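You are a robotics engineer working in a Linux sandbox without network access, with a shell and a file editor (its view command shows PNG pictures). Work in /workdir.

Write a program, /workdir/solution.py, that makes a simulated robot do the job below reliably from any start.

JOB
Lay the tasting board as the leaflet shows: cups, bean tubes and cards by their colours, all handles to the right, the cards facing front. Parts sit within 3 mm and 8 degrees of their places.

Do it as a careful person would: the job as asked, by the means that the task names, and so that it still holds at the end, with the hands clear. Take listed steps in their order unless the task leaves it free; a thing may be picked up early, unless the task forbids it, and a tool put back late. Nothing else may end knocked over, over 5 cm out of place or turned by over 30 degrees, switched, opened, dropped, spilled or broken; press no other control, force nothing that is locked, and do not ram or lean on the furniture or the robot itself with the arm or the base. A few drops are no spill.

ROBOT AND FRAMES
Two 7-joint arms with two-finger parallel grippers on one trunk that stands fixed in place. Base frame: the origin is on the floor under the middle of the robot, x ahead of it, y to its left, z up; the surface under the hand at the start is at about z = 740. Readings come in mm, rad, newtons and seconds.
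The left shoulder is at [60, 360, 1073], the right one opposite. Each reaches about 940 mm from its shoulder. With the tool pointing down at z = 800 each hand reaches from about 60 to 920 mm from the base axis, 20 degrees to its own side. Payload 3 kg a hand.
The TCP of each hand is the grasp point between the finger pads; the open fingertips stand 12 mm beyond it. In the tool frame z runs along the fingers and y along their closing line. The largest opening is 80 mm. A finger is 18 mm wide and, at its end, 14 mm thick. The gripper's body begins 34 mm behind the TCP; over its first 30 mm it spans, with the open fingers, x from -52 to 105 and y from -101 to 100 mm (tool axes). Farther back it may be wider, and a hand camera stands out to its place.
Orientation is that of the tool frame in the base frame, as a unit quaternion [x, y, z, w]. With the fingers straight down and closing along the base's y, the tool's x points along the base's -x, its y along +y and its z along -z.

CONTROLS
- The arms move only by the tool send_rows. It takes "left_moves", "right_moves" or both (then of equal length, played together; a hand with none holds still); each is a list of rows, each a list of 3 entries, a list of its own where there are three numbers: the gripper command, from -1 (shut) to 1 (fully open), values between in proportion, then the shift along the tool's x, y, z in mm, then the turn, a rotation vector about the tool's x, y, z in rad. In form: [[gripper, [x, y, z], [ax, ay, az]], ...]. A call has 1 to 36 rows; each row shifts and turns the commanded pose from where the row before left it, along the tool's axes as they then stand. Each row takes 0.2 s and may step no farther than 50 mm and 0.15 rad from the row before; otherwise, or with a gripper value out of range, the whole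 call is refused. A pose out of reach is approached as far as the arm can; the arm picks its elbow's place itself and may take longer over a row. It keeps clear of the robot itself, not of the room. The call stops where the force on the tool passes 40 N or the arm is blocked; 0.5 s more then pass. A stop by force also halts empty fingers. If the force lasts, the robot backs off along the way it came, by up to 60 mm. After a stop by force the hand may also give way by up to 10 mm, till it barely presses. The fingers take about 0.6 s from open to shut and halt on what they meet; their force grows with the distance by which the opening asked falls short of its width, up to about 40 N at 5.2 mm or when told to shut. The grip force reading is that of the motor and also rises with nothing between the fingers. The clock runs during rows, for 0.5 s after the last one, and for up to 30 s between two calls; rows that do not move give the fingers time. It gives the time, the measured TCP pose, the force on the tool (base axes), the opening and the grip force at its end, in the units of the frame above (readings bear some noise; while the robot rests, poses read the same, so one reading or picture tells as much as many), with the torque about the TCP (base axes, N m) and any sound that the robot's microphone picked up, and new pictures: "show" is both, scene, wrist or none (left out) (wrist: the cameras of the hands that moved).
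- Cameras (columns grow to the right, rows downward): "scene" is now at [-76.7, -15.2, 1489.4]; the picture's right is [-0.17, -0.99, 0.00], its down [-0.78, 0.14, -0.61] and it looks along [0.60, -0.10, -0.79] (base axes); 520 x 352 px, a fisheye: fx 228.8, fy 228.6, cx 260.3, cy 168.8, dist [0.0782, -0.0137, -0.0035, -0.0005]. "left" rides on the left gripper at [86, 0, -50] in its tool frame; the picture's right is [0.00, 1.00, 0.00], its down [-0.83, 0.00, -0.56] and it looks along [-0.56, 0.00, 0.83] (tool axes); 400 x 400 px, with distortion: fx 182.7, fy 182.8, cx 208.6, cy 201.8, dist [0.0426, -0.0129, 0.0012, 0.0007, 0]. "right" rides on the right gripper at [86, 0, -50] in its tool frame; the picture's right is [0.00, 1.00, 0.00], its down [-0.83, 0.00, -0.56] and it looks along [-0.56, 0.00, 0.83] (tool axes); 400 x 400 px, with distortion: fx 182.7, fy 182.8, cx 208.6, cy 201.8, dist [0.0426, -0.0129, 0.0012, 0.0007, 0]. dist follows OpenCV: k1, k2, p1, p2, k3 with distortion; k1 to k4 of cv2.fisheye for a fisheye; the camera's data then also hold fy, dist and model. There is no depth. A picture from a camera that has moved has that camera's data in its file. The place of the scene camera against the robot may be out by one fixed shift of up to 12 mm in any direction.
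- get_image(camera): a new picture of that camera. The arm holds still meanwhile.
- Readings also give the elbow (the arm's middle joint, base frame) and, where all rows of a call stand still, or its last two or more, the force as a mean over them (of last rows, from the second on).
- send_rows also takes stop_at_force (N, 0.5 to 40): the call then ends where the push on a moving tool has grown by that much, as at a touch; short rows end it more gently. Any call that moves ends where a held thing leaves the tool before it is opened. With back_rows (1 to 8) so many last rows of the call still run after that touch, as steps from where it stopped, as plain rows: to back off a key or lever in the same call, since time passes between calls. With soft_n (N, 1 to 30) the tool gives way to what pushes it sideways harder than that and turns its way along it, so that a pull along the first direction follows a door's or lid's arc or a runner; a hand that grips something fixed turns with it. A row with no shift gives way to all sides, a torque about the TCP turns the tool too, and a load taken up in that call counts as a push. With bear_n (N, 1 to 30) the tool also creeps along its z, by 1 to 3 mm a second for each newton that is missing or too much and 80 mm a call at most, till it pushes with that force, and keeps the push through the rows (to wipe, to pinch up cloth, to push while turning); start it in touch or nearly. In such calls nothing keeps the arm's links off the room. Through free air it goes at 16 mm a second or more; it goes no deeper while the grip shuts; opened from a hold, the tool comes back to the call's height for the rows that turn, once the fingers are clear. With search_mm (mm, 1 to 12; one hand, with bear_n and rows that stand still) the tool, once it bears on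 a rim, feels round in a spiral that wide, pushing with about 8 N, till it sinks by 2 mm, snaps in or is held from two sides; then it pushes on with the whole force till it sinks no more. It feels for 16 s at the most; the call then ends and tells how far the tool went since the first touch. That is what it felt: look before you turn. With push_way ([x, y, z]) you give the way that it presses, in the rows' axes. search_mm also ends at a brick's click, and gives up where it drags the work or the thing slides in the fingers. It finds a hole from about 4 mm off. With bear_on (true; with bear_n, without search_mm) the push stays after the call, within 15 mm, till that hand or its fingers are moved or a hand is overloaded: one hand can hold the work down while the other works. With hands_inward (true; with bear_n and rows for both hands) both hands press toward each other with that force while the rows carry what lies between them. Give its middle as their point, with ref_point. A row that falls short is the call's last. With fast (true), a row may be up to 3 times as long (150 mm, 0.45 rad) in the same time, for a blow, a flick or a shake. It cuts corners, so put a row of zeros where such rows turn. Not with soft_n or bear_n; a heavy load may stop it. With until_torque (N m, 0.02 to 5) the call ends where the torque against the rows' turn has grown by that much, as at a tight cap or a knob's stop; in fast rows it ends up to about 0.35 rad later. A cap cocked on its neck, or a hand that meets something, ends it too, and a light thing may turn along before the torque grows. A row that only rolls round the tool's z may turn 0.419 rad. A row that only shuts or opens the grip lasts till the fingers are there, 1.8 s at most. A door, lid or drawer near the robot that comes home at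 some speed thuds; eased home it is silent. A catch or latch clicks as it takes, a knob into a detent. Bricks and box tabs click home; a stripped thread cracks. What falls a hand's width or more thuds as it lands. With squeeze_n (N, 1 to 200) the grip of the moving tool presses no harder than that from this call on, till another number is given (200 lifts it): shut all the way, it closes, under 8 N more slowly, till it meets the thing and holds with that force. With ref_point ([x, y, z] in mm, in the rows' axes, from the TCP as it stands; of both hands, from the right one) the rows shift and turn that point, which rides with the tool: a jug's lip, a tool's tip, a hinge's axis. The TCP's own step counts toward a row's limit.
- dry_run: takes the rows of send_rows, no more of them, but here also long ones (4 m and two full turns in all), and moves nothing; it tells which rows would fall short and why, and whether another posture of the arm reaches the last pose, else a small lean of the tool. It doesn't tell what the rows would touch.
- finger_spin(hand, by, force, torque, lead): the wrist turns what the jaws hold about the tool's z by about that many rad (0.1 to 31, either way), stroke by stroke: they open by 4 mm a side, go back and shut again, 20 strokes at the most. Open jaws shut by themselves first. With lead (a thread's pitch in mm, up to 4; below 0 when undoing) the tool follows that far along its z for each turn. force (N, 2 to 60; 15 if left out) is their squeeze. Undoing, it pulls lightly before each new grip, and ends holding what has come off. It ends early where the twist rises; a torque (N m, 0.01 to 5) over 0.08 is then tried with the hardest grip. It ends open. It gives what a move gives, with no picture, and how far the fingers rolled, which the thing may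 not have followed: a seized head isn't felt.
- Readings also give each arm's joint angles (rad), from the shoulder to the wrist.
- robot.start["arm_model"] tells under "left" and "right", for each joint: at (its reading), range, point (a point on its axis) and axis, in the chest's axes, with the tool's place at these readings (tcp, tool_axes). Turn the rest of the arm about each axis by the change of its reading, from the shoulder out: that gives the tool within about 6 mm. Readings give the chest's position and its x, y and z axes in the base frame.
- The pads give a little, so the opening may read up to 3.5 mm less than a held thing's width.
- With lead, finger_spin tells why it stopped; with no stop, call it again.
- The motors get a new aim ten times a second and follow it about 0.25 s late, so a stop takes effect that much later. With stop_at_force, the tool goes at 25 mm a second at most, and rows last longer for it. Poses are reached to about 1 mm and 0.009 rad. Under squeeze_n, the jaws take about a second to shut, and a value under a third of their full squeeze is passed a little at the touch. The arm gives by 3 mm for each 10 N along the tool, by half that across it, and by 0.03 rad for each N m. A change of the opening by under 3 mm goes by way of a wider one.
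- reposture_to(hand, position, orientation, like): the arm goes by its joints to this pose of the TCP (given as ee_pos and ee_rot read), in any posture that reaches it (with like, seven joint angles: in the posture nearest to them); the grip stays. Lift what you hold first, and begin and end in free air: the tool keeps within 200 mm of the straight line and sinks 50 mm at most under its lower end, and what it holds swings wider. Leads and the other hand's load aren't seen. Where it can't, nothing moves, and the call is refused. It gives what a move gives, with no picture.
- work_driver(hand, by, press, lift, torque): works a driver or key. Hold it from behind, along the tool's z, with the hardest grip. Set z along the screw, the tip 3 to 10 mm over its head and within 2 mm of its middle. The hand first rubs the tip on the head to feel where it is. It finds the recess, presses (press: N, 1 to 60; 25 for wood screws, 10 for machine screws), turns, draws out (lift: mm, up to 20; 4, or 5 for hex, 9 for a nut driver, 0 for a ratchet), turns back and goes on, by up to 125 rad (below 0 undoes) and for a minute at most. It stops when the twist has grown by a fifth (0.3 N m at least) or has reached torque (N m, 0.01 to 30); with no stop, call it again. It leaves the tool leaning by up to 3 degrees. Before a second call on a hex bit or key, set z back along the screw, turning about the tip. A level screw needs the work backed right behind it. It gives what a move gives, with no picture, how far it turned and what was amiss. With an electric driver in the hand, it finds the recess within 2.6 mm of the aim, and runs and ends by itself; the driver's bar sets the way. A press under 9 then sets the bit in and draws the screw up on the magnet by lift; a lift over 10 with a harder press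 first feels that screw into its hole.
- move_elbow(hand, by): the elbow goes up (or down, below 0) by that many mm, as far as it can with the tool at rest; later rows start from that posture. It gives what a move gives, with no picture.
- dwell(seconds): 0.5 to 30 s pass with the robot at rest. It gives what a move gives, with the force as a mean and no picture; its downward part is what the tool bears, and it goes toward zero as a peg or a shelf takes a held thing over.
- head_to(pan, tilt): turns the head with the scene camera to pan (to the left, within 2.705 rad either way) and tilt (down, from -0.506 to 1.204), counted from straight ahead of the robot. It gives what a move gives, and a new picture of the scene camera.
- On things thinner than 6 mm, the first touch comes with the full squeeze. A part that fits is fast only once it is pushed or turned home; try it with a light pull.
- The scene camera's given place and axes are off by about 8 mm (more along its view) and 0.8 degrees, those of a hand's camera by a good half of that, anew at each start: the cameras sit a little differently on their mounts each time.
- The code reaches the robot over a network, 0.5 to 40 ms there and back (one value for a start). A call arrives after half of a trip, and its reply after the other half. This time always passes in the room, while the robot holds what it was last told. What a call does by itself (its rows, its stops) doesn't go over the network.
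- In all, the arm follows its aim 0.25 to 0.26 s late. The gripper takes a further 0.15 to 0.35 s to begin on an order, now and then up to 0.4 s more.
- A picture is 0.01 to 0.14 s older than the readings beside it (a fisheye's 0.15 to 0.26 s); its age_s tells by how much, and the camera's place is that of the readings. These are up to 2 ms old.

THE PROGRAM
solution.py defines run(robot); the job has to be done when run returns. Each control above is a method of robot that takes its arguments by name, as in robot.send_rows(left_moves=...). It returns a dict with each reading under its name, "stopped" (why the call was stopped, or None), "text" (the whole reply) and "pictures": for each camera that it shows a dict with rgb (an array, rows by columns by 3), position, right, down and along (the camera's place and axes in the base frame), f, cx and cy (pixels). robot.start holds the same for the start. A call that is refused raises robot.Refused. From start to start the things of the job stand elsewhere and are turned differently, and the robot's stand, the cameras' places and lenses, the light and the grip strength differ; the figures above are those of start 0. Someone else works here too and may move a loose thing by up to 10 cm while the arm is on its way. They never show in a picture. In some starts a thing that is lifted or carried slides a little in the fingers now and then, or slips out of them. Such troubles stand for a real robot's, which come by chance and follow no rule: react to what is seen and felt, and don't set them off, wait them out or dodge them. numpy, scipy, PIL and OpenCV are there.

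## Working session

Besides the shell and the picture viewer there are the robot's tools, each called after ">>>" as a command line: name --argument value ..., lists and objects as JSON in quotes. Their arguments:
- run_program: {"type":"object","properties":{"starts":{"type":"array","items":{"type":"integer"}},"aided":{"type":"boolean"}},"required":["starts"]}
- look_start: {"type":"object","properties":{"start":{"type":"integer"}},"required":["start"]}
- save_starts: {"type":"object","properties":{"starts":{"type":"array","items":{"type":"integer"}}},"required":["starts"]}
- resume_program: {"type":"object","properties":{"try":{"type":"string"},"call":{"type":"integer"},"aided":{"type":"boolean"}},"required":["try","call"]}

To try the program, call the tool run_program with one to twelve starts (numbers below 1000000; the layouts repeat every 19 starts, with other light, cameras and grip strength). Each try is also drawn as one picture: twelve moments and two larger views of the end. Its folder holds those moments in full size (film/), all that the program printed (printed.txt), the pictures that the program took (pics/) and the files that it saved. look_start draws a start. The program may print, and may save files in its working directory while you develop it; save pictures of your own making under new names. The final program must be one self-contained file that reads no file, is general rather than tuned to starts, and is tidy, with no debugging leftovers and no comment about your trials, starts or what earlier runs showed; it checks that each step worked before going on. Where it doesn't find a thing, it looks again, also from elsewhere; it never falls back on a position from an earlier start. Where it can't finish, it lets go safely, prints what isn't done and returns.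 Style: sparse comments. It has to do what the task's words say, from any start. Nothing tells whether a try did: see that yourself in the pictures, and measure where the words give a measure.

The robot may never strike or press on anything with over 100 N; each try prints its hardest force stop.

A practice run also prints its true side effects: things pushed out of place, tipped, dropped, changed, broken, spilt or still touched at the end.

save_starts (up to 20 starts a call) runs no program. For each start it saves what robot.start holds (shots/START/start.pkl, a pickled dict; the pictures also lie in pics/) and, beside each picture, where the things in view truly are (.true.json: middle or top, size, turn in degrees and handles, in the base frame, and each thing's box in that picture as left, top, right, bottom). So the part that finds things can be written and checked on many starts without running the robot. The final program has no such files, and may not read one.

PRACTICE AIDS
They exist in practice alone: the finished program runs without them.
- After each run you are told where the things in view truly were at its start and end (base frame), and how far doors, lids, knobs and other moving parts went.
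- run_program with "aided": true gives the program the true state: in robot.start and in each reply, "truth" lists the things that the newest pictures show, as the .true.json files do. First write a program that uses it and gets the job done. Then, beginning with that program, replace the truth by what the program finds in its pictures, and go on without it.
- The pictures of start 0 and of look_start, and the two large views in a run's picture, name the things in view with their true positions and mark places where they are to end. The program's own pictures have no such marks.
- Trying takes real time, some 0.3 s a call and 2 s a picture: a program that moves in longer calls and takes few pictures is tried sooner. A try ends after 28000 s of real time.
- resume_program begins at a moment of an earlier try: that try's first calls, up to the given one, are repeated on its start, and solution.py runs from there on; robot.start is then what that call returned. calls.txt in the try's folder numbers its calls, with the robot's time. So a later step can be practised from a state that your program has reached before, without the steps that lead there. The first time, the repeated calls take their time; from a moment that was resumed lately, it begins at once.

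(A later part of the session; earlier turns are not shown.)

```bash
cd /workdir && cat src/d_view.py src/e_plan.py
```

```text
# ---------------------------------------------------------------- pictures

class View:
    """A hand camera's picture; it follows the arm's current estimate of the camera's mount."""

    def __init__(self, picture, arm):
        self.arm, self.tool, self.width = arm, arm.pose(), arm.width()
        self.rgb = picture["rgb"].astype(np.float32)
        self.given = shift(*picture["position"])
        self.given[:3, :3] = np.stack([picture["right"], picture["down"], picture["along"]], 1)
        self.focal = np.array([picture["f"], picture["fy"]])
        self.centre = np.array([picture["cx"], picture["cy"]]) - 0.5
        self.dist = np.array(picture["dist"], float)
        self.free = self.free_of_fingers()

    @property
    def camera(self):
        return self.given @ self.arm.mount

    def project(self, points, camera=None):
        camera = self.camera if camera is None else camera
        q = (points - camera[:3, 3]) @ camera[:3, :3]
        depth = np.maximum(q[..., 2], 1.0)
        x, y = q[..., 0] / depth, q[..., 1] / depth
        k1, k2, p1, p2 = self.dist[:4]
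        r2 = np.minimum(x * x + y * y, 3.0)
        gain = 1 + r2 * (k1 + k2 * r2) + 2 * p1 * np.clip(y, -2, 2) + 2 * p2 * np.clip(x, -2, 2)
        return np.stack([x * gain + p2 * r2, y * gain + p1 * r2], -1) * self.focal + self.centre

    def free_of_fingers(self):
        free = np.zeros(self.rgb.shape[:2], np.uint8)
        free[3:-3, 3:-3] = 1
        inner = self.width / 2
        solids = [grid([-20, 20], [-100, 100], [-34])]
        for side in (-1, 1):
            solids.append(grid([-9.5, 9.5], [side * (inner - 1), side * (inner + 15)], [-7, 12]))
            solids.append(np.r_[grid([-10, 10], [side * (inner + 6), side * (inner + 16)], [-4]),
                                grid([-11, 11], [side * (inner + 8), side * (inner + 27)], [-20, -36])])
        hand = np.zeros_like(free)
        for solid in solids:
            outline = cv2.convexHull(self.project(apply(self.tool, solid)).round().astype(np.int32))
            cv2.fillConvexPoly(hand, outline, 1)
        margin = 21 if np.array_equal(self.arm.mount, np.eye(4)) else 5
        return free & (1 - cv2.dilate(hand, np.ones((margin, margin), np.uint8)))

    def sees(self, uv):
        u, v = np.moveaxis(np.clip(uv, 0, np.array(self.free.shape[::-1]) - 1).round().astype(int), -1, 0)
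        return self.free[v, u] > 0


def sample(image, uv, method=cv2.INTER_LINEAR):
    uv = uv.astype(np.float32)
    return cv2.remap(image, uv[..., 0], uv[..., 1], method, borderMode=cv2.BORDER_REPLICATE)


# ---------------------------------------------------------------- the board's pose and the cameras' mounts

def board_edges():
    """Rows of point, outward normal and the colour contrast that falls across the edge."""
    contrast = {"red": (1, -0.5, -0.5), "green": (-1, 1, 0), "blue": (-1, 0, 1)}
    rows = []
    for s in (-1, 1):
        for colour, x in COLUMNS.items():
            rows += [(x + t, -68 + 4 * s, 0.3, 0, s, 0, *contrast[colour]) for t in spaced(-42, 42, 8)]
            rows += [(x + 46 * s, -68 + t, 0.3, s, 0, 0, *contrast[colour]) for t in (-1.2, 0, 1.2)]
            rows += [(x + t, 82 + 8.3 * s, 0.3, 0, s, 0, 0.2, 0.6, -0.8) for t in spaced(-26, 26, 9)]
            rows += [(x + 31.3 * s, 82 + t, 0.3, s, 0, 0, 0.2, 0.6, -0.8) for t in (-5.5, 5.5)]
        rows += [(t, 105 * s, 0, 0, s, 0, -0.33, -0.33, -0.33) for t in spaced(-190, 190, 10)]
        rows += [(200 * s, t, 0, s, 0, 0, -0.33, -0.33, -0.33) for t in spaced(-95, 95, 10)]
    return np.array(rows, float)


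BOARD_EDGES = board_edges()


def match_board(view, board, reach):
    points, normals = apply(board, BOARD_EDGES[:, :3]), BOARD_EDGES[:, 3:6] @ board[:3, :3].T
    uv = view.project(points)
    along = unit(view.project(points + np.cross([0, 0, 0.5], normals)) - uv)
    across = along[:, ::-1] * [1, -1]
    across *= np.sign(((view.project(points + normals / 2) - uv) * across).sum(1, keepdims=True))
    s = np.arange(-reach - 2, reach + 2.01, 0.25)
    line = uv[:, None] + across[:, None] * s[:, None]
    profile = sum(sample(view.rgb, line + along[:, None] * k, cv2.INTER_CUBIC) for k in (-0.7, 0, 0.7)) / 3
    fall = -4 * ndimage.gaussian_filter1d((profile * BOARD_EDGES[:, None, 6:]).sum(-1), 3, axis=1, order=1)
    best = fall[:, 8:-8].argmax(1) + 8
    left, peak, right = (fall[np.arange(len(best)), best + k] for k in (-1, 0, 1))
    offset = s[best] + 0.125 * np.clip((left - right) / (left - 2 * peak + right - 1e-9), -1, 1)
    is_outline = BOARD_EDGES[:, 2] == 0
    usable = view.sees(uv) & (~is_outline | (((view.camera[:3, 3] - points) * normals).sum(1) < -5))
    found = usable & (peak > 3) & (peak >= np.maximum(left, right))
    return found, (uv + across * offset[:, None])[found], across[found], usable.sum()


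def fit_board(views, board, arms=(), reaches=(8, 5, 3, 2)):
    """Refines the board's pose, and the mounts of the given arms; also returns the share of edges that fit."""
    for reach in reaches:
        matches = [match_board(view, board, reach) for view in views]
        mounts = [arm.mount for arm in arms]

        def place(x):
            for i, arm in enumerate(arms):
                arm.mount = mounts[i] @ shift(*x[4 + 6 * i:7 + 6 * i]) @ turn(*x[7 + 6 * i:10 + 6 * i])
            return board @ shift(x[0], x[1], x[3] if arms else 0) @ turn(z=x[2])

        def residuals(x):
            points = apply(place(x), BOARD_EDGES[:, :3])
            errors = [((view.project(points[found]) - at) * across).sum(1)
                      for view, (found, at, across, _) in zip(views, matches)]
            return np.concatenate(errors + [0.02 * x])

        fit = least_squares(residuals, np.zeros(4 + 6 * len(arms)), loss="cauchy", f_scale=max(reach / 5, 0.5), max_nfev=25)
        board = place(fit.x)
    return board, (np.abs(fit.fun[:-len(fit.x)]) < 0.8).sum() / max(sum(m[3] for m in matches), 30)


# ---------------------------------------------------------------- grasps

@dataclass
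class Grasp:
    tool: np.ndarray    # in the part's frame
    width: float
    cost: float
    key: tuple          # grasps with one key differ only by a spin about the part's axis


def grasps(kind):
    found = []

    def add(contact, yaw, pitch, width, cost, roll=0.0, depth=3.0):
        tool = tool_pose(contact, yaw, pitch, roll) @ shift(z=-depth)
        key = (contact, pitch, depth, roll) + (() if kind in SPINS_FREELY else (yaw,))
        found.append(Grasp(tool, width, cost + (pitch / 45) ** 2, key))

    if kind == "card":
        for yaw, pitch in itertools.product((0, 180), range(-45, 46, 15)):
            add((0, 0, 50), yaw + 90, pitch, 60.0, 0.0)
            add((0, 0, 50), yaw, pitch, 2.0, 0.5)
    elif kind == "spoon":
        for yaw, x, roll in itertools.product((0, 180), (10, 20, 26, 32, 37), (-15, -10, -5, 0, 5, 10, 15)):
            add((x, 0, 3), yaw, 0, 6.0, (roll / 15) ** 2 + (x / 60) ** 2, roll, depth=10.0)
    else:
        below = {"tube": (24, 14), "glass": (16, 10), "dish": (13, 9), "cup": (11, 7, 3)}[kind]
        yaws = [y for y in range(0, 360, 10 if kind == "cup" else 15) if kind != "cup" or abs(wrap(2 * y + 180)) > 70]
        for yaw, pitch, (rank, under) in itertools.product(yaws, (-50, -40, -30, -15, 0, 15, 30, 40, 50), enumerate(below)):
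            z = HEIGHT[kind] - under
            add((0, 0, z), yaw, pitch, 2 * float(radius(kind, z)), 0.3 * rank)
    own = clearance([g.tool for g in found], SURFACE[kind], FULL_OPENING, fingers=False)
    return [g for g, room in zip(found, own) if room > 5]


GRASPS = {kind: grasps(kind) for kind in ORDER}


def opening_around(grasp, margin):
    return min(grasp.width + 2 * margin, FULL_OPENING)


@dataclass
class Plan:
    arm: Arm
    grasp: Grasp
    goal: np.ndarray    # the part's pose when set down
    cost: float


class Scene:
    """What is known of the table."""

    def __init__(self):
        self.board = None
        self.parts = []
        self.fixtures = np.zeros((0, 3))

    @property
    def table(self):
        return self.board[2, 3] - BOARD_THICK

    def obstacles(self, without=None):
        return np.concatenate([self.fixtures] + [p.points() for p in self.parts if p is not without and p.pose is not None])

    def over_board(self, points, margin=0.0):
        local = (points - self.board[:3, 3]) @ self.board[:3, :3]
        return (np.abs(local[..., :2]) < BOARD_HALF + margin).all(-1)

    def headroom(self, tools, corners, ground):
        points = apply(tools, corners)
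        return (points[..., 2] - np.where(self.over_board(points, 4), self.board[2, 3], ground)).min(-1)

    def grasp_costs(self, arm, part, pose, margin):
        """The cost of each grasp of the part at that pose, for a hand that comes straight down."""
        options = GRASPS[part.kind]
        tools = pose @ np.array([g.tool for g in options])
        costs = np.maximum(arm.strain(tools), arm.strain(shift(z=90) @ tools))
        costs[(np.abs(tools[:, 2, 1]) > 0.3) | (tools[:, 2, 2] > -0.6)] = np.inf
        others = self.obstacles(without=part)
        others = others[np.linalg.norm(others[:, :2] - pose[:2, 3], axis=1) < 300]
        ground = min(apply(pose, SURFACE[part.kind])[:, 2].min(), self.table + MAT_THICK)
        for i in np.flatnonzero(np.isfinite(costs)):
            opening = opening_around(options[i], margin)
            tips, body = hand_corners(opening)
            room = min(clearance([shift(z=up) @ tools[i] for up in (0, 25)], others, opening).min(),
                       self.headroom(tools[i], body, self.table + MAT_THICK))
            if part.kind != "spoon":
                room = min(room, 3 * self.headroom(tools[i], tips, ground))
            costs[i] += np.inf if room < 1.5 else max(16 / room - 1, 0)
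        return costs

    def plan(self, arms, part, goal):
        """The cheapest way for one arm to carry the part to the goal, or None."""
        options = GRASPS[part.kind]
        best = None
        for arm in arms:
            take = self.grasp_costs(arm, part, part.pose, TAKE_MARGIN[part.kind])
            if not np.isfinite(take).any():
                continue
            put = self.grasp_costs(arm, part, goal, PUT_MARGIN[part.kind])
            across = max(-arm.side * part.pose[1, 3], 0) / 250
            yaws = [[arm.unwound(T @ g.tool)[3] for g in options] for T in (part.pose, goal)]
            for i, j in itertools.product(np.flatnonzero(np.isfinite(take)), np.flatnonzero(np.isfinite(put))):
                if options[i].key == options[j].key:
                    cost = across + options[i].cost + take[i] + put[j] + abs(yaws[0][i] - yaws[1][j]) / 500 + abs(yaws[0][i]) / 900
                    if best is None or cost < best.cost:
                        best = Plan(arm, options[i], goal @ options[j].tool @ inv(options[i].tool), cost)
        return best

    def route(self, arm, goal, load=None):
        """Waypoints that take the hand, and its load (points in the tool frame), over everything to the goal."""
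        body = np.concatenate(hand_corners(FULL_OPENING) + (() if load is None else (load,)))
        over = self.table + MAT_THICK + HEIGHT["tube"] + 14

        def raised(T, extra):
            return shift(z=max(over + extra - apply(T, body)[:, 2].min(), 0)) @ T

        start, best = arm.aim, None
        for extra, back in itertools.product((0, 50, 120), (0, 100, 200)):
            ends = [raised(start, extra), raised(goal, extra)]
            if back:
                x = min(T[0, 3] for T in ends) + 50 - back
                ends[1:1] = [shift(x=min(max(x, 330) - T[0, 3], 0)) @ T for T in ends]
            poses = [T for a, b in zip(ends, ends[1:]) for T in arm.between(a, b)]
            sag = max(over - 6 - apply(np.array(poses), body)[..., 2].min(), 0)
            room = clearance(poses, self.fixtures, FULL_OPENING).min()
            flaw = sag + max(20 - room, 0) + 100 * (not np.isfinite(arm.strain(poses)).all())
            if best is None or flaw < best[0] - 3:
                best = flaw, ends
            if best[0] < 3:
                break
        way = [start] + best[1] + [goal]
        return [b for a, b in zip(way, way[1:]) if not np.allclose(a, b, atol=1e-3)] or [goal]


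TAKE_MARGIN = {"card": 8, "tube": 8, "glass": 8, "dish": 8, "cup": 8, "spoon": 6}
PUT_MARGIN = {"card": 4, "tube": 4, "glass": 4, "dish": 4, "cup": 4, "spoon": 2.5}
```

```bash
cd /workdir && cat exp/vis0.py dev.py lm.py t14.py
```

```text
OUTLINE, CREASE, CLEAR = 0, 1, 2

def mesh_edges(rings, modes, painted, step):
    """Rows of middle, vector, left and right face normal, mode, left and right paint for a stack of rings."""
    rings = np.asarray(rings, float)
    round_, up = np.roll(rings, -1, 1) - rings, np.diff(rings, axis=0)
    normals = unit(np.cross(round_[:-1] + round_[1:], up))
    rows = []
    def add(start, vector, stride, *rest):
        count = max(round(np.linalg.norm(vector) / stride), 1)
        rows.extend(np.hstack([start + vector * (k + 0.5) / count, vector / count, *rest]) for k in range(count))
    for i, j in np.ndindex(normals.shape[:2]):
        if normals[i, j - 1] @ normals[i, j] < 0.9999:
            add(rings[i, j], up[i, j], 1.5 * step, normals[i, j - 1], normals[i, j], OUTLINE, painted[i], painted[i])
        if i:
            add(rings[i, j], round_[i, j], step, normals[i, j], normals[i - 1, j], modes[i], painted[i], painted[i - 1])
    return np.array(rows)

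def lathe(profile, step, squash=1.0, x=0.0):
    """The profile lists radius, height, the ring's mode and whether the next band is painted."""
    count = int(np.clip(2 * np.pi * max(p[0] for p in profile) / step, 8, 36))
    rings = [ring(r / np.cos(np.pi / count) ** 0.7, z, count) * [1, squash, 1] + [x, 0, 0] for r, z, _, _ in profile]
    return mesh_edges(rings, [p[2] for p in profile], [p[3] for p in profile], step)

def rod(path, paint, step):
    """The path lists x, z, half the width and half the thickness."""
    path = np.array(path, float)
    way = unit(np.gradient(path[:, :2], axis=0))
    c, s, _ = ring(1, 0, 6 if step > 8 else 10).T
    rings = [np.c_[x + dz * t * c, w * s, z - dx * t * c] for (x, z, w, t), (dx, dz) in zip(path, way)]
    return mesh_edges(rings, [OUTLINE] * len(path), [paint] * len(path), step)

PAR = dict(
 card=dict(w=30, h=62, lw=26, l0=23, l1=56, t=1),
 tube=dict(r=11, rc=10, b0=42, b1=73, top=86, rb=11, g=74),
 glass=dict(r0=19.5, r1=23.2, h=72, ri=21.5, zb=6, rbi=18),
 dish=dict(r0=21.5, r1=25, h=41.5, ri=22.5, rm=23.3),
 cup=dict(r0=18.5, r1=22.5, r2=26, r3=27.5, h=51, ri=24.5, hi=52, hx=33, hz=35.5, ha=10, hb=9, hw=3, ht=3),
 spoon=dict(a=13.5, sq=0.66, x=-32.5, zr=5.5, z0=4, z1=3, w0=2, w1=4, xe=46),
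)
def model(kind, step, P=None):
    p = type('P', (), P or PAR[kind])
    if kind == "card":
        def frame(x, z0, z1, y): return [(-x, y, z0), (-x, y, z1), (x, y, z1), (x, y, z0)]
        rings = [frame(1, 30, 32, -p.t), frame(p.lw, p.l0, p.l1, -p.t), frame(p.w, 0, p.h, -p.t), frame(p.w, 0, p.h, p.t), frame(1, 30, 32, p.t)]
        rows = mesh_edges(rings, [0, CREASE, OUTLINE, OUTLINE], [0, 1, 1, 1], step)
    elif kind == "tube":
        rows = lathe([(1, 0, 0, 0), (p.r, 0, OUTLINE, 0), (p.rb, p.b0, CREASE, 1), (p.rb, p.b1, CREASE, 0), (p.rc, p.top, CREASE, 0), (1, p.top, 0, 0)], step)
    elif kind == "glass":
        rows = lathe([(1, p.zb, 0, 0), (p.r0, 0, CLEAR, 0), (p.r1, p.h, CLEAR, 0), (1, p.h, 0, 0)], step)
        for r, z in ((p.ri, p.h), (p.rbi, p.zb)):
            rows = np.r_[rows, lathe([(r + 1, z, 0, 0), (r, z, CLEAR, 0), (r - 1, z, 0, 0)], step)]
    elif kind == "dish":
        rows = lathe([(1, 0, 0, 0), (p.r0, 0, OUTLINE, 0), (p.rm, 20, OUTLINE, 0), (p.r1, p.h, CREASE, 0), (p.ri, p.h, CREASE, 0), (1, p.h, 0, 0)], step)
    elif kind == "cup":
        rows = lathe([(1, 0, 0, 0), (p.r0, 0, OUTLINE, 1), (p.r1, 15, OUTLINE, 1), (p.r2, 32, OUTLINE, 1), (p.r3, p.h, OUTLINE, 1), (p.ri, p.hi, CREASE, 0), (1, p.hi, 0, 0)], step)
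        a = np.radians(spaced(-115, 115, 6 * step))
        rows = np.r_[rows, rod(np.c_[p.hx + p.ha * np.cos(a), p.hz + p.hb * np.sin(a), np.full((len(a), 2), (p.hw, p.ht))], 1, step)]
    else:
        rows = lathe([(1, 0, 0, 0), (p.a * .6, 1.2, OUTLINE, 0), (p.a, p.zr, CREASE, 0), (1, p.zr, 0, 0)], step, p.sq, p.x)
        rows = np.r_[rows, rod([(-19, p.z0, p.w0, 1), (38, p.z1, p.w1, 1), (p.xe - 1, p.z1, p.w1 - 1.3, 1), (p.xe, p.z1, 0.3, 0.3)], 0, step)]
    return rows.astype(np.float32)

def sample(image, uv, method=cv2.INTER_LINEAR):
    flat = np.zeros((-(-max(uv.size, 2) // 2048) * 1024, 2), np.float32)
    flat[:uv.size // 2] = uv.reshape(-1, 2)
    values = cv2.remap(image, flat.reshape(-1, 1024, 2), None, method, borderMode=cv2.BORDER_REPLICATE)
    return values.reshape(-1, *image.shape[2:])[:uv.size // 2].reshape(*uv.shape[:-1], *image.shape[2:])

def blur(image, sigma): return cv2.GaussianBlur(image, (0, 0), sigma)

def prepare(v, white):
    ln = np.log(v.rgb + 12)
    layers = np.dstack([blur(ln.mean(2), 0.8), blur(ln[..., ::2] - ln[..., 1:2], 1.1)])
    gx, gy = cv2.Scharr(layers, -1, 1, 0), cv2.Scharr(layers, -1, 0, 1)
    Z = np.dstack([(gx * gx - gy * gy).sum(2), 2 * (gx * gy).sum(2)])
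    energy = np.linalg.norm(Z, axis=2)
    Z /= (blur(cv2.dilate(energy, np.ones((5, 5))), 1) + 9 * np.percentile(energy, 25))[..., None]
    Z *= v.free[..., None]
    Z -= blur(Z, 4)
    v.ridges = {0: Z * 1.4, 1: blur(Z, 1.0) * 2.0, 2: blur(Z, 1.8) * 3.2}
    ln = np.log(blur(v.rgb, 0.6) + 4)
    a, b = np.moveaxis(ln[..., ::2] - ln[..., 1:2] - white, -1, 0).astype(np.float32)
    v.ab = a, b
    v.paint = {k: np.clip(x / 0.2, 0, 1) for k, x in dict(red=np.minimum(a - 0.15, a + 1.5 * b - 0.08), green=np.minimum(-a - 0.04, -b - 0.3 * a - 0.02),
        blue=np.minimum(b, 0.5 * b - a) - 0.09, cork=2 * np.minimum(-b - 0.6 * a - 0.08, a - 0.1)).items()}

def lens(v, x, y, z):
    z = 1 / np.maximum(z, 5)
    x, y = x * z, y * z
    k1, k2, p1, p2 = map(float, v.dist[:4])
    r2 = np.minimum(x * x + y * y, 3)
    gain = 1 + r2 * (k1 + k2 * r2) + 2 * p1 * np.clip(y, -2, 2) + 2 * p2 * np.clip(x, -2, 2)
    return np.stack([(x * gain + p2 * r2) * float(v.focal[0]) + float(v.centre[0]), (y * gain + p1 * r2) * float(v.focal[1]) + float(v.centre[1])], -1)

def evidence(v, E, colour, poses, level, draw=None):
    """Sum of support, and length in pixels, of the edges that the view shows at each pose."""
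    M = (inv(v.camera) @ poses).astype(np.float32)
    eye = -np.einsum("nij,ni->nj", M[:, :3, :3], M[:, :3, 3])
    left, right = (eye @ n.T > (n * E[:, :3]).sum(1) for n in (E[:, 6:9], E[:, 9:12]))
    i, j = np.nonzero((left ^ right) | (left & (E[:, 12] == CREASE)) | (E[:, 12] == CLEAR))
    M, rows = M[i, :3], E[j]
    middle = np.einsum("nij,nj->in", M[:, :, :3], rows[:, :3]) + M[:, :, 3].T
    uv = lens(v, *middle)
    along = (lens(v, *(middle + np.einsum("nij,nj->in", M[:, :, :3], rows[:, 3:6]) / 8)) - uv) * 8
    length = np.hypot(*along.T) + 1e-6
    c, s = along.T / length
    ridge = sample(v.ridges[level], uv)
    support = ridge[:, 0] * (s * s - c * c) - ridge[:, 1] * 2 * c * s
    if colour:
        side = np.c_[s, -c] * (1.2 + 0.5 * level)
        polarity = rows[:, 13] * left[i, j] - rows[:, 14] * right[i, j]
        support = 0.6 * support + 0.6 * polarity * (sample(v.paint[colour], uv + side) - sample(v.paint[colour], uv - side))
    length *= sample(v.free, uv, cv2.INTER_NEAREST)
    if draw is not None: draw.append((uv, along, support, length))
    return np.bincount(i, support * length, len(poses)), np.bincount(i, length, len(poses))

def score(E, colour, poses, views, level):
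    support, length = np.sum([evidence(v, E, colour, poses, level) for v in views], 0)
    return support / (length + 40)

def nudged(pose, frame, x):
    D = np.tile(np.eye(4), (len(x), 1, 1))
    D[:, :3, :3], D[:, :3, 3] = Rotation.from_rotvec(x[:, 3:], degrees=True).as_matrix(), x[:, :3]
    return frame @ D @ inv(frame) @ pose

def refine(E, colour, pose, views, frame, spread, levels=(2, 2, 1, 1, 1, 0, 0, 0, 0), count=160):
    random = np.random.default_rng(0)
    spread = np.array(spread, float)
    mean, cov = np.zeros(6), np.eye(6)
    for level in levels:
        x = mean + random.standard_normal((count, 6)) @ np.linalg.cholesky(cov + 1e-5 * np.eye(6)).T * (spread > 0)
        x[0] = mean
        value = score(E, colour, nudged(pose, frame, x * spread), views, level) - 0.004 * (x * x).sum(1)
        best = x[np.argsort(-value)[:count // 10]]
        weights = np.arange(len(best), 0, -1.0) ** 2
        mean = weights @ best / weights.sum()
        cov = 0.1 * cov + 0.9 * np.cov(best.T)
    pose = nudged(pose, frame, mean[None] * spread)
    return pose[0], score(E, colour, pose, views, 0)[0]

def white_of(views, board):
    P = apply(board, grid(spaced(-180, 180, 6), [-8, -4, 0, 60], [0])); c = []
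    for v in views:
        uv = v.project(P); c.append(sample(v.rgb, uv)[v.sees(uv)])
    ln = np.log(np.concatenate(c) + 4)
    return np.median(ln[:, ::2] - ln[:, 1:2], 0) - [0.30, -0.16]
import pickle,time,sys,glob
import numpy as np
from lm import lmont
class FakeArm:
    def __init__(s,name): s.name=name; s.side=1 if name=='left' else -1; s.mount=np.eye(4); s.l=None
    def pose(s): return s.l['tool']
    def width(s): return s.l['width']
def load(run,S,mounts=True):
    L=pickle.load(open(f'runs/{run}/log.pkl','rb'))
    arms={n:FakeArm(n) for n in('left','right')}
    b=[l for l in L if l['tag']=='board'][0]
    if mounts:
        for n in arms: arms[n].mount=b['mounts'][n]
    for l in L:
        if 'pic' in l:
            a=arms[l['hand']]; a.l=l; l['view']=S.View(l['pic'],a)
    return L,arms,b['board']
def say(*a):
    print(*[np.round(x,2).tolist() if isinstance(x,(np.ndarray,float,np.floating)) else x for x in a])
RUNS=['009_start0','011_start1','011_start2','011_start5','011_start13']
import sys,pickle,numpy as np
from PIL import Image, ImageDraw
def lmont(items,out,cols=4,scale=1.0,rot=True):
    w=int(400*scale)
    W=Image.new('RGB',(cols*w,((len(items)+cols-1)//cols)*w))
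    for k,(name,a) in enumerate(items):
        im=Image.fromarray(np.clip(a,0,255).astype(np.uint8))
        if rot: im=im.rotate(180)
        im=im.resize((w,w),Image.BICUBIC)
        ImageDraw.Draw(im).text((4,4),name,fill=(255,255,0),font_size=14)
        W.paste(im,((k%cols)*w,(k//cols)*w))
    W.save(out)
if __name__=='__main__':
    L=pickle.load(open(f'runs/{sys.argv[1]}/log.pkl','rb'))
    sel=sys.argv[4:]
    items=[(f"{i} {l['tag']} {l.get('kind','')}",l['pic']['rgb']) for i,l in enumerate(L) if 'pic' in l and (str(i) in sel or l['tag'] in sel or l['tag']+':'+str(l.get('kind')) in sel)]
    lmont(items,'v/m.png',int(sys.argv[2]),float(sys.argv[3]))
from t11 import *
L,arms,board=load('011_start2',S)
lf=[t for l in L if l.get('truth') for t in l['truth'] if 'leaflet' in t['name']][0]; print(lf,board[:3,3])
F=shift(*lf['centre'][:2],740)@turn(z=lf['yaw'])
base=[l for l in L if l['tag'] in('cal','survey','first')]
a=np.arange(-240,240,.8); b=np.arange(330,-30,-.8); A,B=np.meshgrid(a,b)
def stack(y0,ang):
    P=np.stack([A,y0+B*np.sin(np.radians(ang)),B*np.cos(np.radians(ang))],-1)@F[:3,:3].T+F[:3,3]; ims=[];ms=[]
    for l in base:
        v=l['view']; uv=v.project(P); im=sample(v.rgb,uv); ims.append(im/np.percentile(im,90)*220); ms.append(v.sees(uv))
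    return np.array(ims),np.array(ms)
best=[]
for y0 in (-100,-98,-96,-94,-92):
  for ang in (26,28,29,30,32):
    ims,ms=stack(y0,ang); g=ims.mean(-1); g=np.array([x-blur(x,6) for x in g])*ms; w=ms.sum(0); k=(abs(A)<205)&(B>5)&(B<295)
    best.append((((g.sum(0)**2-(g*g).sum(0))/np.maximum(w,1))[k].mean(),y0,ang))
print(sorted(best)[::-1][:4]); _,y0,ang=max(best); ims,ms=stack(y0,ang)
im=np.clip((ims*ms[...,None]).sum(0)/np.maximum(ms.sum(0),1)[...,None],0,255).astype(np.uint8); im=cv2.resize(im,None,fx=2,fy=2)
for x in range(-220,221,20):
  for y in range(-20,321,20): cv2.drawMarker(im,(int((x+240)/.4),int((330-y)/.4)),(255,0,255) if x%100==0 and y%100==0 else (255,200,0),cv2.MARKER_CROSS,7)
cv2.imwrite('v/m.png',im[...,::-1])
v=L[2]['view']; prepare(v,white_of([l['view'] for l in base if l['hand']=='left'],board))
a_,b_=v.ab; r=(slice(150,260),slice(300,390)); print('cloth',np.percentile(a_[r],[5,50,95]),np.percentile(b_[r],[5,50,95]))
r=(slice(20,90),slice(280,390)); print('table',np.percentile(a_[r],[5,50,95]),np.percentile(b_[r],[5,50,95]))
r=(slice(40,100),slice(110,160)); print('mat',np.percentile(a_[r],[5,50,95]),np.percentile(b_[r],[5,50,95]))
```

```bash
cd /workdir && cat exp/proto.py t11.py
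```

```text
import pickle, time
LOG = []; SEEN = {}
def truth_parts(truth):
    out = []
    for t in truth:
        w = t['name'].split(); kind = w[-1]
        kind = {'pot':'dish'}.get(kind, kind)
        if kind not in HEIGHT: continue
        T = shift(*t['centre']) @ turn(z=t['yaw']) @ shift(-9.5 if kind == 'cup' else 0, 0, -HEIGHT[kind]/2)
        if kind in ('glass','tube') and t['tilt'] > 60: SEEN.setdefault(str(t), print('LYING', t) if str(t) not in SEEN else 0)
        p = Part(kind, w[0] if w[0] in COLUMNS else None, T); p.tilt = t['tilt']
        out.append(p)
    return out
def snap(arm, tag, **info):
    r = arm.robot.get_image(camera=arm.name)
    LOG.append(dict(tag=tag, hand=arm.name, pic=r['pictures'][arm.name], truth=r.get('truth'), tool=arm.pose(), width=arm.width(), mount=arm.mount, **info))
    arm.truth = r.get('truth')
    return View(r['pictures'][arm.name], arm)
def view_pose(target, height, yaw, pitch, roll=0):
    T = tool_pose((0,0,0), yaw, pitch, roll)
    axis = T[:3,:3] @ CAMERA_AXIS
    return shift(*(np.array(target) + axis*height/axis[2] - T[:3,:3] @ CAMERA_AT)) @ T
def say(*a):
    print(*[np.round(x,1).tolist() if isinstance(x,(np.ndarray,float,np.floating)) else x for x in a])
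def run(robot):
    try: work(robot)
    finally: pickle.dump(LOG, open('log.pkl','wb'))
def work(robot):
    arms = [Arm(robot,'left'), Arm(robot,'right')]
    park = {a: tool_pose((420, 470*a.side, 1080)) for a in arms}
    sc = Scene()
    tr = robot.start['truth']
    b = tr[0]; sc.board = shift(b['centre'][0], b['centre'][1], 764) @ turn(z=b['yaw'])
    for a in arms: a.move(park[a])
    views = []
    arms[0].move(view_pose((560, 60, 740), 400, 0, -12), rest=1); snap(arms[0], 'first')
    for a in arms:
        s = a.side
        c = sc.board[:3,3]
        for x, y, h, pitch in ((20, 600, 320, -18), (130, 420, 300, -15), (-60, 400, 300, -22), (-70, 170, 300, -22), (130, 200, 300, -15))[(1-s)//2:]:
            T = view_pose((c[0]+x, c[1]+y*s, 740), h, 0, pitch)
            while not np.isfinite(a.strain(T))[0]: T = shift(-15 * np.sign(T[0,3]-500), 0) @ T
            why = a.move(T, rest=1); snap(a, 'survey')
            if why: say('survey', why)
        for (dy, h, yaw, pitch) in ((0,260,0,-25), (0,240,60,-15), (0,240,-120,-15), (0,220,-30,12), (60,170,0,-25)):
            T = view_pose(c+[-20,dy*s,0], h, yaw*s, pitch)
            while not np.isfinite(a.strain(T))[0]: T = shift(-15, 15*s) @ T
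            why = a.move(T, rest=1); views.append(snap(a, 'cal'))
            if why: say('cal', why)
        a.move(shift(z=100) @ a.aim, park[a])
    sc.board, q = fit_board(views, sc.board, arms)
    say('board', sc.board[:3,3], heading(sc.board), q*100, b['centre'], b['yaw'])
    LOG.append(dict(tag='board', board=sc.board, mounts={a.name: a.mount for a in arms}))
    c = sc.board[:3,3]
    lf = [t for l in LOG if l.get('truth') for t in l['truth'] if 'leaflet' in t['name']]
    Lf = shift(*lf[0]['centre'][:2], 740) @ turn(z=lf[0]['yaw']) if lf else shift(c[0]+261, c[1], 740) @ turn(z=-90)
    sc.fixtures = apply(Lf, np.array([[x, -95+0.55*z, z] for x in range(-210,211,15) for z in range(0,270,15)], float))
    sc.parts = truth_parts(tr)
    for n in [n for l in LOG if l.get('truth') for n in truth_parts(l['truth'])]:
        if not any(o.kind == n.kind and gap(o.pose, n.pose) < 5 for o in sc.parts): say('added', str(n), n.pose[:3,3]); sc.parts.append(n)
    print({t['name']: (t['size'], t['centre'], t['yaw']) for l in LOG if l.get('truth') for t in l['truth'] if t['name'].split()[-1] not in HEIGHT})
    for kind in ORDER:
        todo = [p for p in sc.parts if p.kind == kind]
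        cols = list(COLUMNS)
        for p in todo:
            if getattr(p, 'tilt', 0) > 20: continue
            col = p.colour or ('blue' if kind == 'dish' else cols.pop())
            idx = sc.parts.index(p)
            def tp(a):
                c = [n for n in truth_parts(a.truth) if n.kind == kind and n.colour == p.colour]
                if kind in ('glass', 'spoon'):
                    c = [n for n in c if not any(o is not p and o.kind == kind and gap(o.pose, n.pose) < 6 for o in sc.parts)]
                if not c: say('not in truth'); return p
                return min(c, key=lambda n: gap(n.pose, a.pose()))
            seat = seat_pose(sc.board, kind, col)
            t0 = time.time(); plan = sc.plan(arms, p, seat)
            if plan is None: say(str(p), 'NO PLAN'); continue
            a, g = plan.arm, plan.grasp
            say('==', str(p), col, a.name, g.key, 'cost', plan.cost, 'time', time.time()-t0, 'clock', max(o.reply['clock'] for o in arms))
            for o in arms:
                if o is not a and gap(o.aim, park[o]) > 20: o.move(*sc.route(o, park[o]))
            for k in range(3):
                T = p.pose @ g.tool
                why = a.move(*sc.route(a, shift(z=100 if kind == 'spoon' else 75) @ T), opening=80, rest=1)
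                if why: say('hover', why)
                snap(a, 'hover', idx=idx, kind=kind)
                n = tp(a)
                if gap(n.pose, p.pose) < 2: break
                say('MOVED', p.pose[:3,3], n.pose[:3,3], heading(p.pose), heading(n.pose), n.tilt); p.pose = n.pose
                plan = sc.plan([a], p, seat); g = plan.grasp
            a.set_fingers(opening_around(g, TAKE_MARGIN[kind]), 2)
            why = a.move(shift(z=8) @ T, step=20); a.settle(T)
            why2 = a.feel_down(8)
            if why or why2: say('down', why, why2)
            snap(a, 'at', idx=idx, kind=kind)
            if gap(tp(a).pose, p.pose) > 2: say('MOVED LATE', p.pose[:3,3], tp(a).pose[:3,3])
            a.set_fingers(0, 4)
            say('grip', a.width(), g.width, a.reply[a.name+'_finger_force'], a.reply[a.name+'_force'], (a.pose()-T)[:3,3])
            held = inv(a.pose()) @ p.pose
            why = a.move(shift(z=25) @ a.aim, step=10)
            if why: say('lift', why, a.reply['text'][-300:]); 
            snap(a, 'lifted', idx=idx, kind=kind, held=held)
            say('inhand', (inv(a.pose()) @ tp(a).pose - held)[:3,3], getattr(tp(a),'tilt',0), a.width())
            G = plan.goal @ inv(held)
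            depth = -SEATS[kind][2]
            why = why or a.move(*sc.route(a, shift(z=depth+30) @ G, apply(held, SURFACE[kind])), rest=1)
            snap(a, 'over', idx=idx, kind=kind, held=held)
            if why:
                say('carry', why, a.reply['text'][-300:], a.width(), tp(a).pose[:3,3], getattr(tp(a),'tilt',0))
                a.move(shift(z=60) @ a.aim, opening=80); snap(a, 'lost', idx=idx, kind=kind); p.pose = tp(a).pose
                continue
            d = (inv(a.pose()) @ tp(a).pose - held)[:3,3]
            say('inhand', d, getattr(tp(a),'tilt',0), a.width())
            if np.linalg.norm(d) > 2:
                say('SLID'); held = held.copy(); held[:3,3] += d; G = plan.goal @ inv(held)
            a.move(shift(z=depth+4) @ G, step=12); a.settle(G, 0.5)
            why = a.feel_down(4+depth+(5 if kind != 'spoon' else 0), step=1.5)
            say('put', why and why[:40], (a.pose()-G)[:3,3], a.reply[a.name+'_force'])
            a.set_fingers(opening_around(g, PUT_MARGIN[kind]), 4)
            why = a.move(shift(z=30) @ a.aim, step=10)
            why = a.move(shift(z=50) @ a.aim, step=25); a.set_fingers(80, 3)
            snap(a, 'after', idx=idx, kind=kind)
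            n = tp(a); e = inv(seat) @ n.pose
            say('result', e[:3,3], heading(e), getattr(n,'tilt',0))
            p.pose = n.pose
            for n in truth_parts(a.truth):
                c = [o for o in sc.parts if o.kind == n.kind and o.colour == n.colour]
                if not c: continue
                o = min(c, key=lambda o: gap(o.pose, n.pose))
                if gap(o.pose, n.pose) > 2.5: say('OTHER MOVED', str(o), o.pose[:3,3], n.pose[:3,3], n.tilt); o.pose = n.pose
            for t in a.truth:
                if t['name'] == 'tasting board' and t['centre'] != b['centre']: say('BOARD MOVED', t['centre'], t['yaw']); b = t
    for a in arms: a.move(*sc.route(a, park[a]))
    a = arms[0]; a.move(view_pose(sc.board[:3,3], 280, 0, -15), rest=1); snap(a, 'end'); a.move(park[a])
from dev import *
import solution as S
from solution import *
exec(open('exp/vis0.py').read())
import io,contextlib
def instances(runs):
    out=[]
    for run in runs:
        L,arms,board=load(run,S)
        base=[l for l in L if l['tag'] in('cal','survey')]
        board,q=fit_board([l['view'] for l in base],board,list(arms.values()),reaches=(3,2))
        white={h:white_of([l['view'] for l in base if l['hand']==h],board) for h in arms}
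        dz=shift(z=board[2,3]-764)
        parts=[]
        with contextlib.redirect_stdout(io.StringIO()):
          for l in base:
            for n in truth_parts(l['truth']):
                if not any(o.kind==n.kind and gap(o.pose,n.pose)<5 for o in parts): parts.append(n)
          for l in L:
            if l['tag'] in('cal','survey','hover','at','lifted'): prepare(l['view'],white[l['hand']])
          for p in parts:
            vs=[l['view'] for l in base if l['view'].sees(l['view'].project(p.points())).mean()>.7]
            near=[l['view'] for l in L if l['tag'] in('hover','at') and l['kind']==p.kind and any(n.kind==p.kind and gap(n.pose,p.pose)<1 for n in truth_parts(l['truth'])) and np.linalg.norm((l['tool']-p.pose)[:2,3])<45]
            out.append(dict(run=run,p=p,pose=dz@p.pose,vs=vs,near=near))
    return out
def overlay(v,E,colour,pose,size=300):
    d=[]; evidence(v,E,colour,pose[None],0,d); uv,al,su,le=d[0]
    c=(uv.min(0)+uv.max(0))/2; k=size/(np.ptp(uv,axis=0).max()*1.25+6)
    A=np.array([[k,0,size/2-k*c[0]],[0,k,size/2-k*c[1]]]); im=cv2.warpAffine(v.rgb,A,(size,size),flags=cv2.INTER_CUBIC); im=np.clip(im*220/np.percentile(im,98),0,255).astype(np.uint8)
    for p,a,s,l in zip(uv,al,su,le):
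        if l>0: q=(p-c)*k+size/2; cv2.line(im,tuple(((q-a*k*.2)*16).astype(int).tolist()),tuple(((q+a*k*.2)*16).astype(int).tolist()),(255,255,0) if s>.25 else (255,0,255),1,cv2.LINE_AA,4)
    return im
if __name__=='__main__':
    I=instances(['009_start0','011_start5']); items=[]
    for kind in ORDER:
        E=model(kind,4); print(kind,len(E),len(model(kind,12)))
        for k,it in enumerate([i for i in I if i['p'].kind==kind]):
            p=it['p']; t=time.time(); Ek=E[E[:,2]>14] if kind in('card','tube') else E
            T,s=refine(Ek,p.colour,it['pose'],it['vs'],it['pose'],(3,3,3,0,0,0 if kind in SPINS_FREELY else 6))
            T2,s2=refine(Ek,p.colour,it['pose'],it['near'],it['pose'],(3,3,3,0,0,0 if kind in SPINS_FREELY else 6)) if it['near'] else (T,0)
            say('  ',str(p),len(it['vs']),(T-it['pose'])[:3,3],wrap(heading(T)-heading(p.pose)),s*100,'|',len(it['near']),(T2-it['pose'])[:3,3],wrap(heading(T2)-heading(p.pose)),s2*100,time.time()-t)
            if k==0 or k==3: items+=[(str(p),overlay(v,Ek,p.colour,X)) for v,X in [(it['vs'][0],T)]+[(v,T2) for v in it['near'][:2]]]
    lmont(items,'v/m.png',6,0.75)
```

```bash
cd /workdir && python lm.py 011_start5 5 0.8 first survey cal && ls runs/011_start5 && cat start0/pics/*.true.json 2>/dev/null | head -c 1500; ls shots/0
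```

```text
calls.txt
film
film.png
log.pkl
pics
printed.txt
solution.py
pics
start.pkl
```

View /workdir/v/m.png

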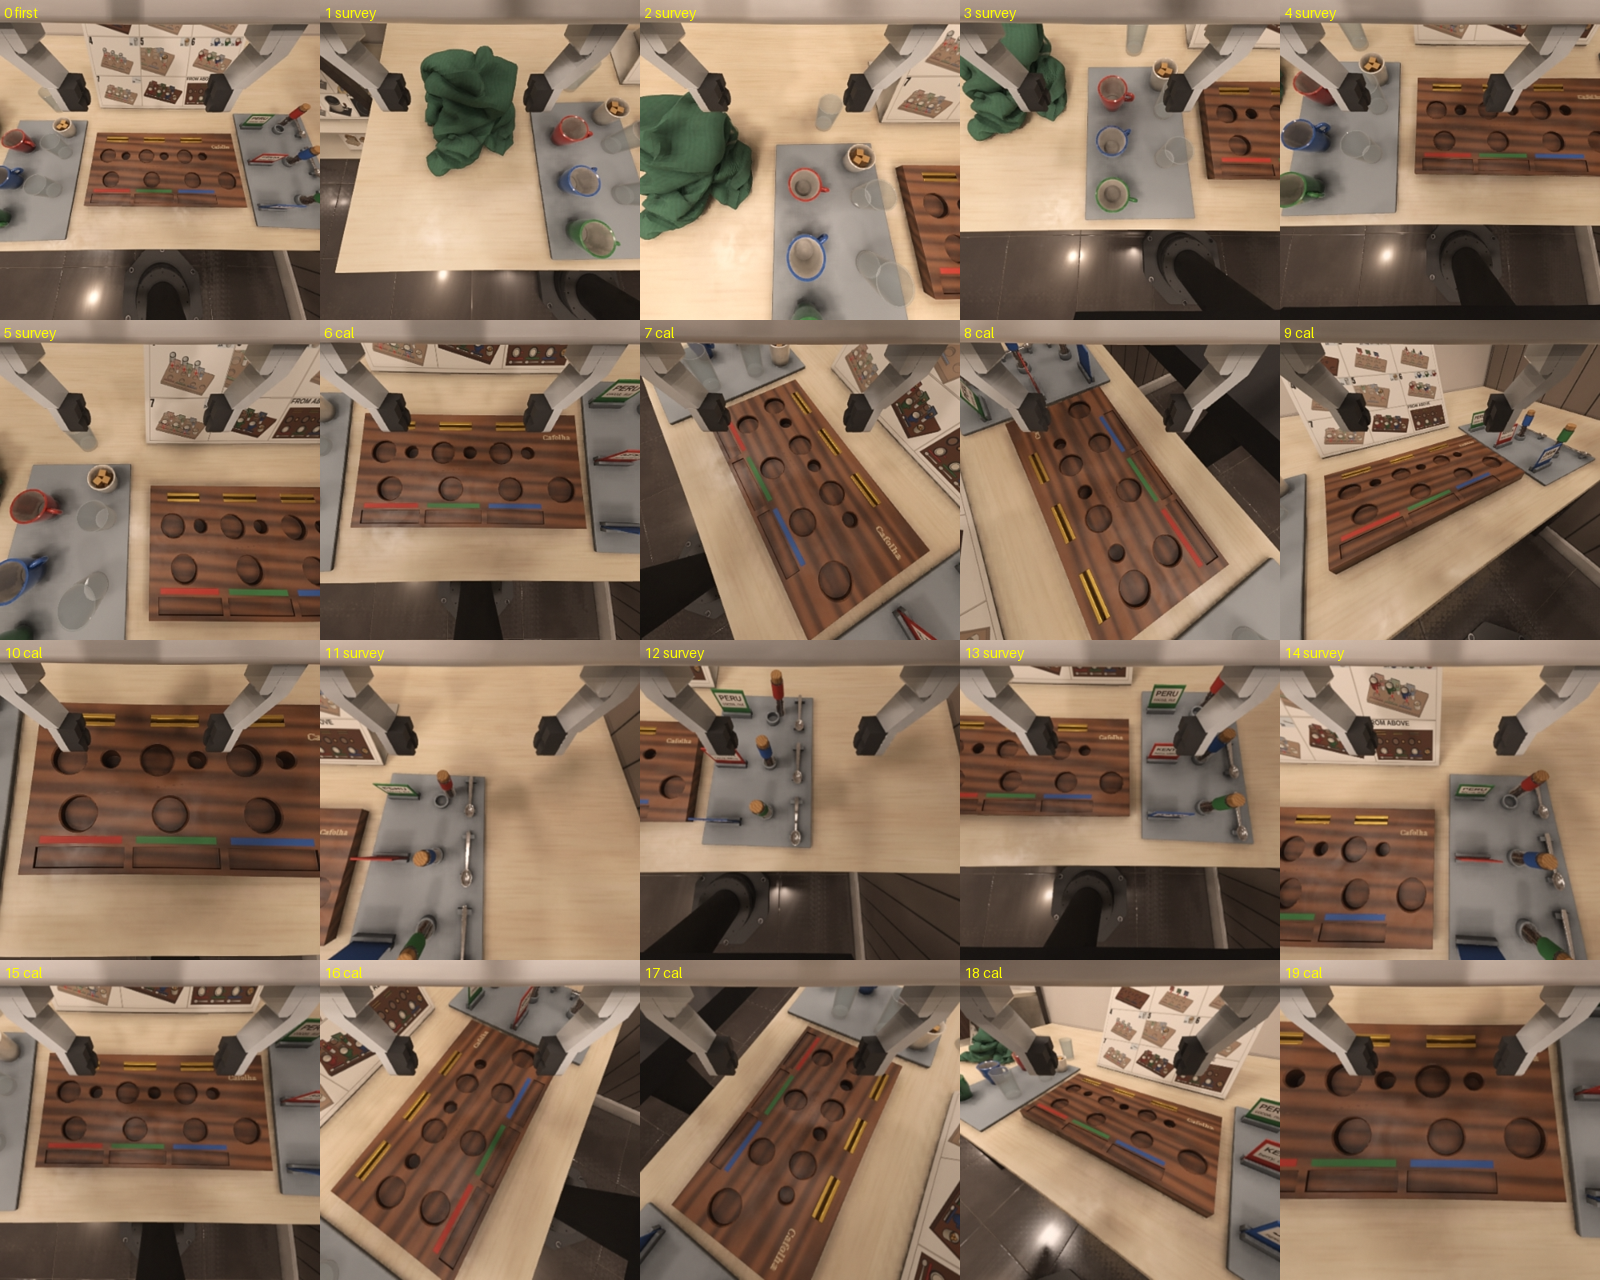

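View /workdir/start0/pics/000_scene.png

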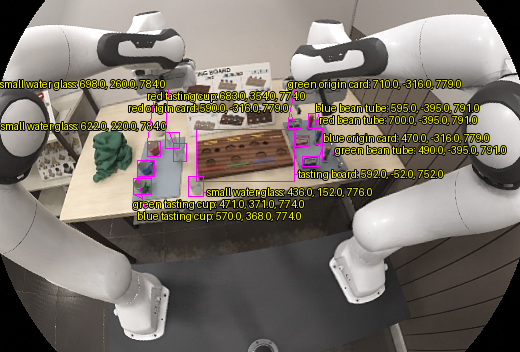

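```bash
cd /workdir && sed -i "s/011_start2/009_start0/; /^v=L\[2\]/,\$d" t14.py && python t14.py
```

```text
{'name': 'tasting leaflet', 'centre': [853.0, -24.0, 873.0], 'size': [420.0, 193.0, 265.0], 'yaw': -89.0, 'tilt': 0, 'foot_top_z': [740.0, 1005.0]} [592.0441029  -51.42037228 763.8770296 ]
[(np.float64(880.8969459220875), -100, 30), (np.float64(844.3191713910189), -100, 29), (np.float64(836.3406665012371), -98, 29), (np.float64(825.7483966359639), -100, 32)]
```

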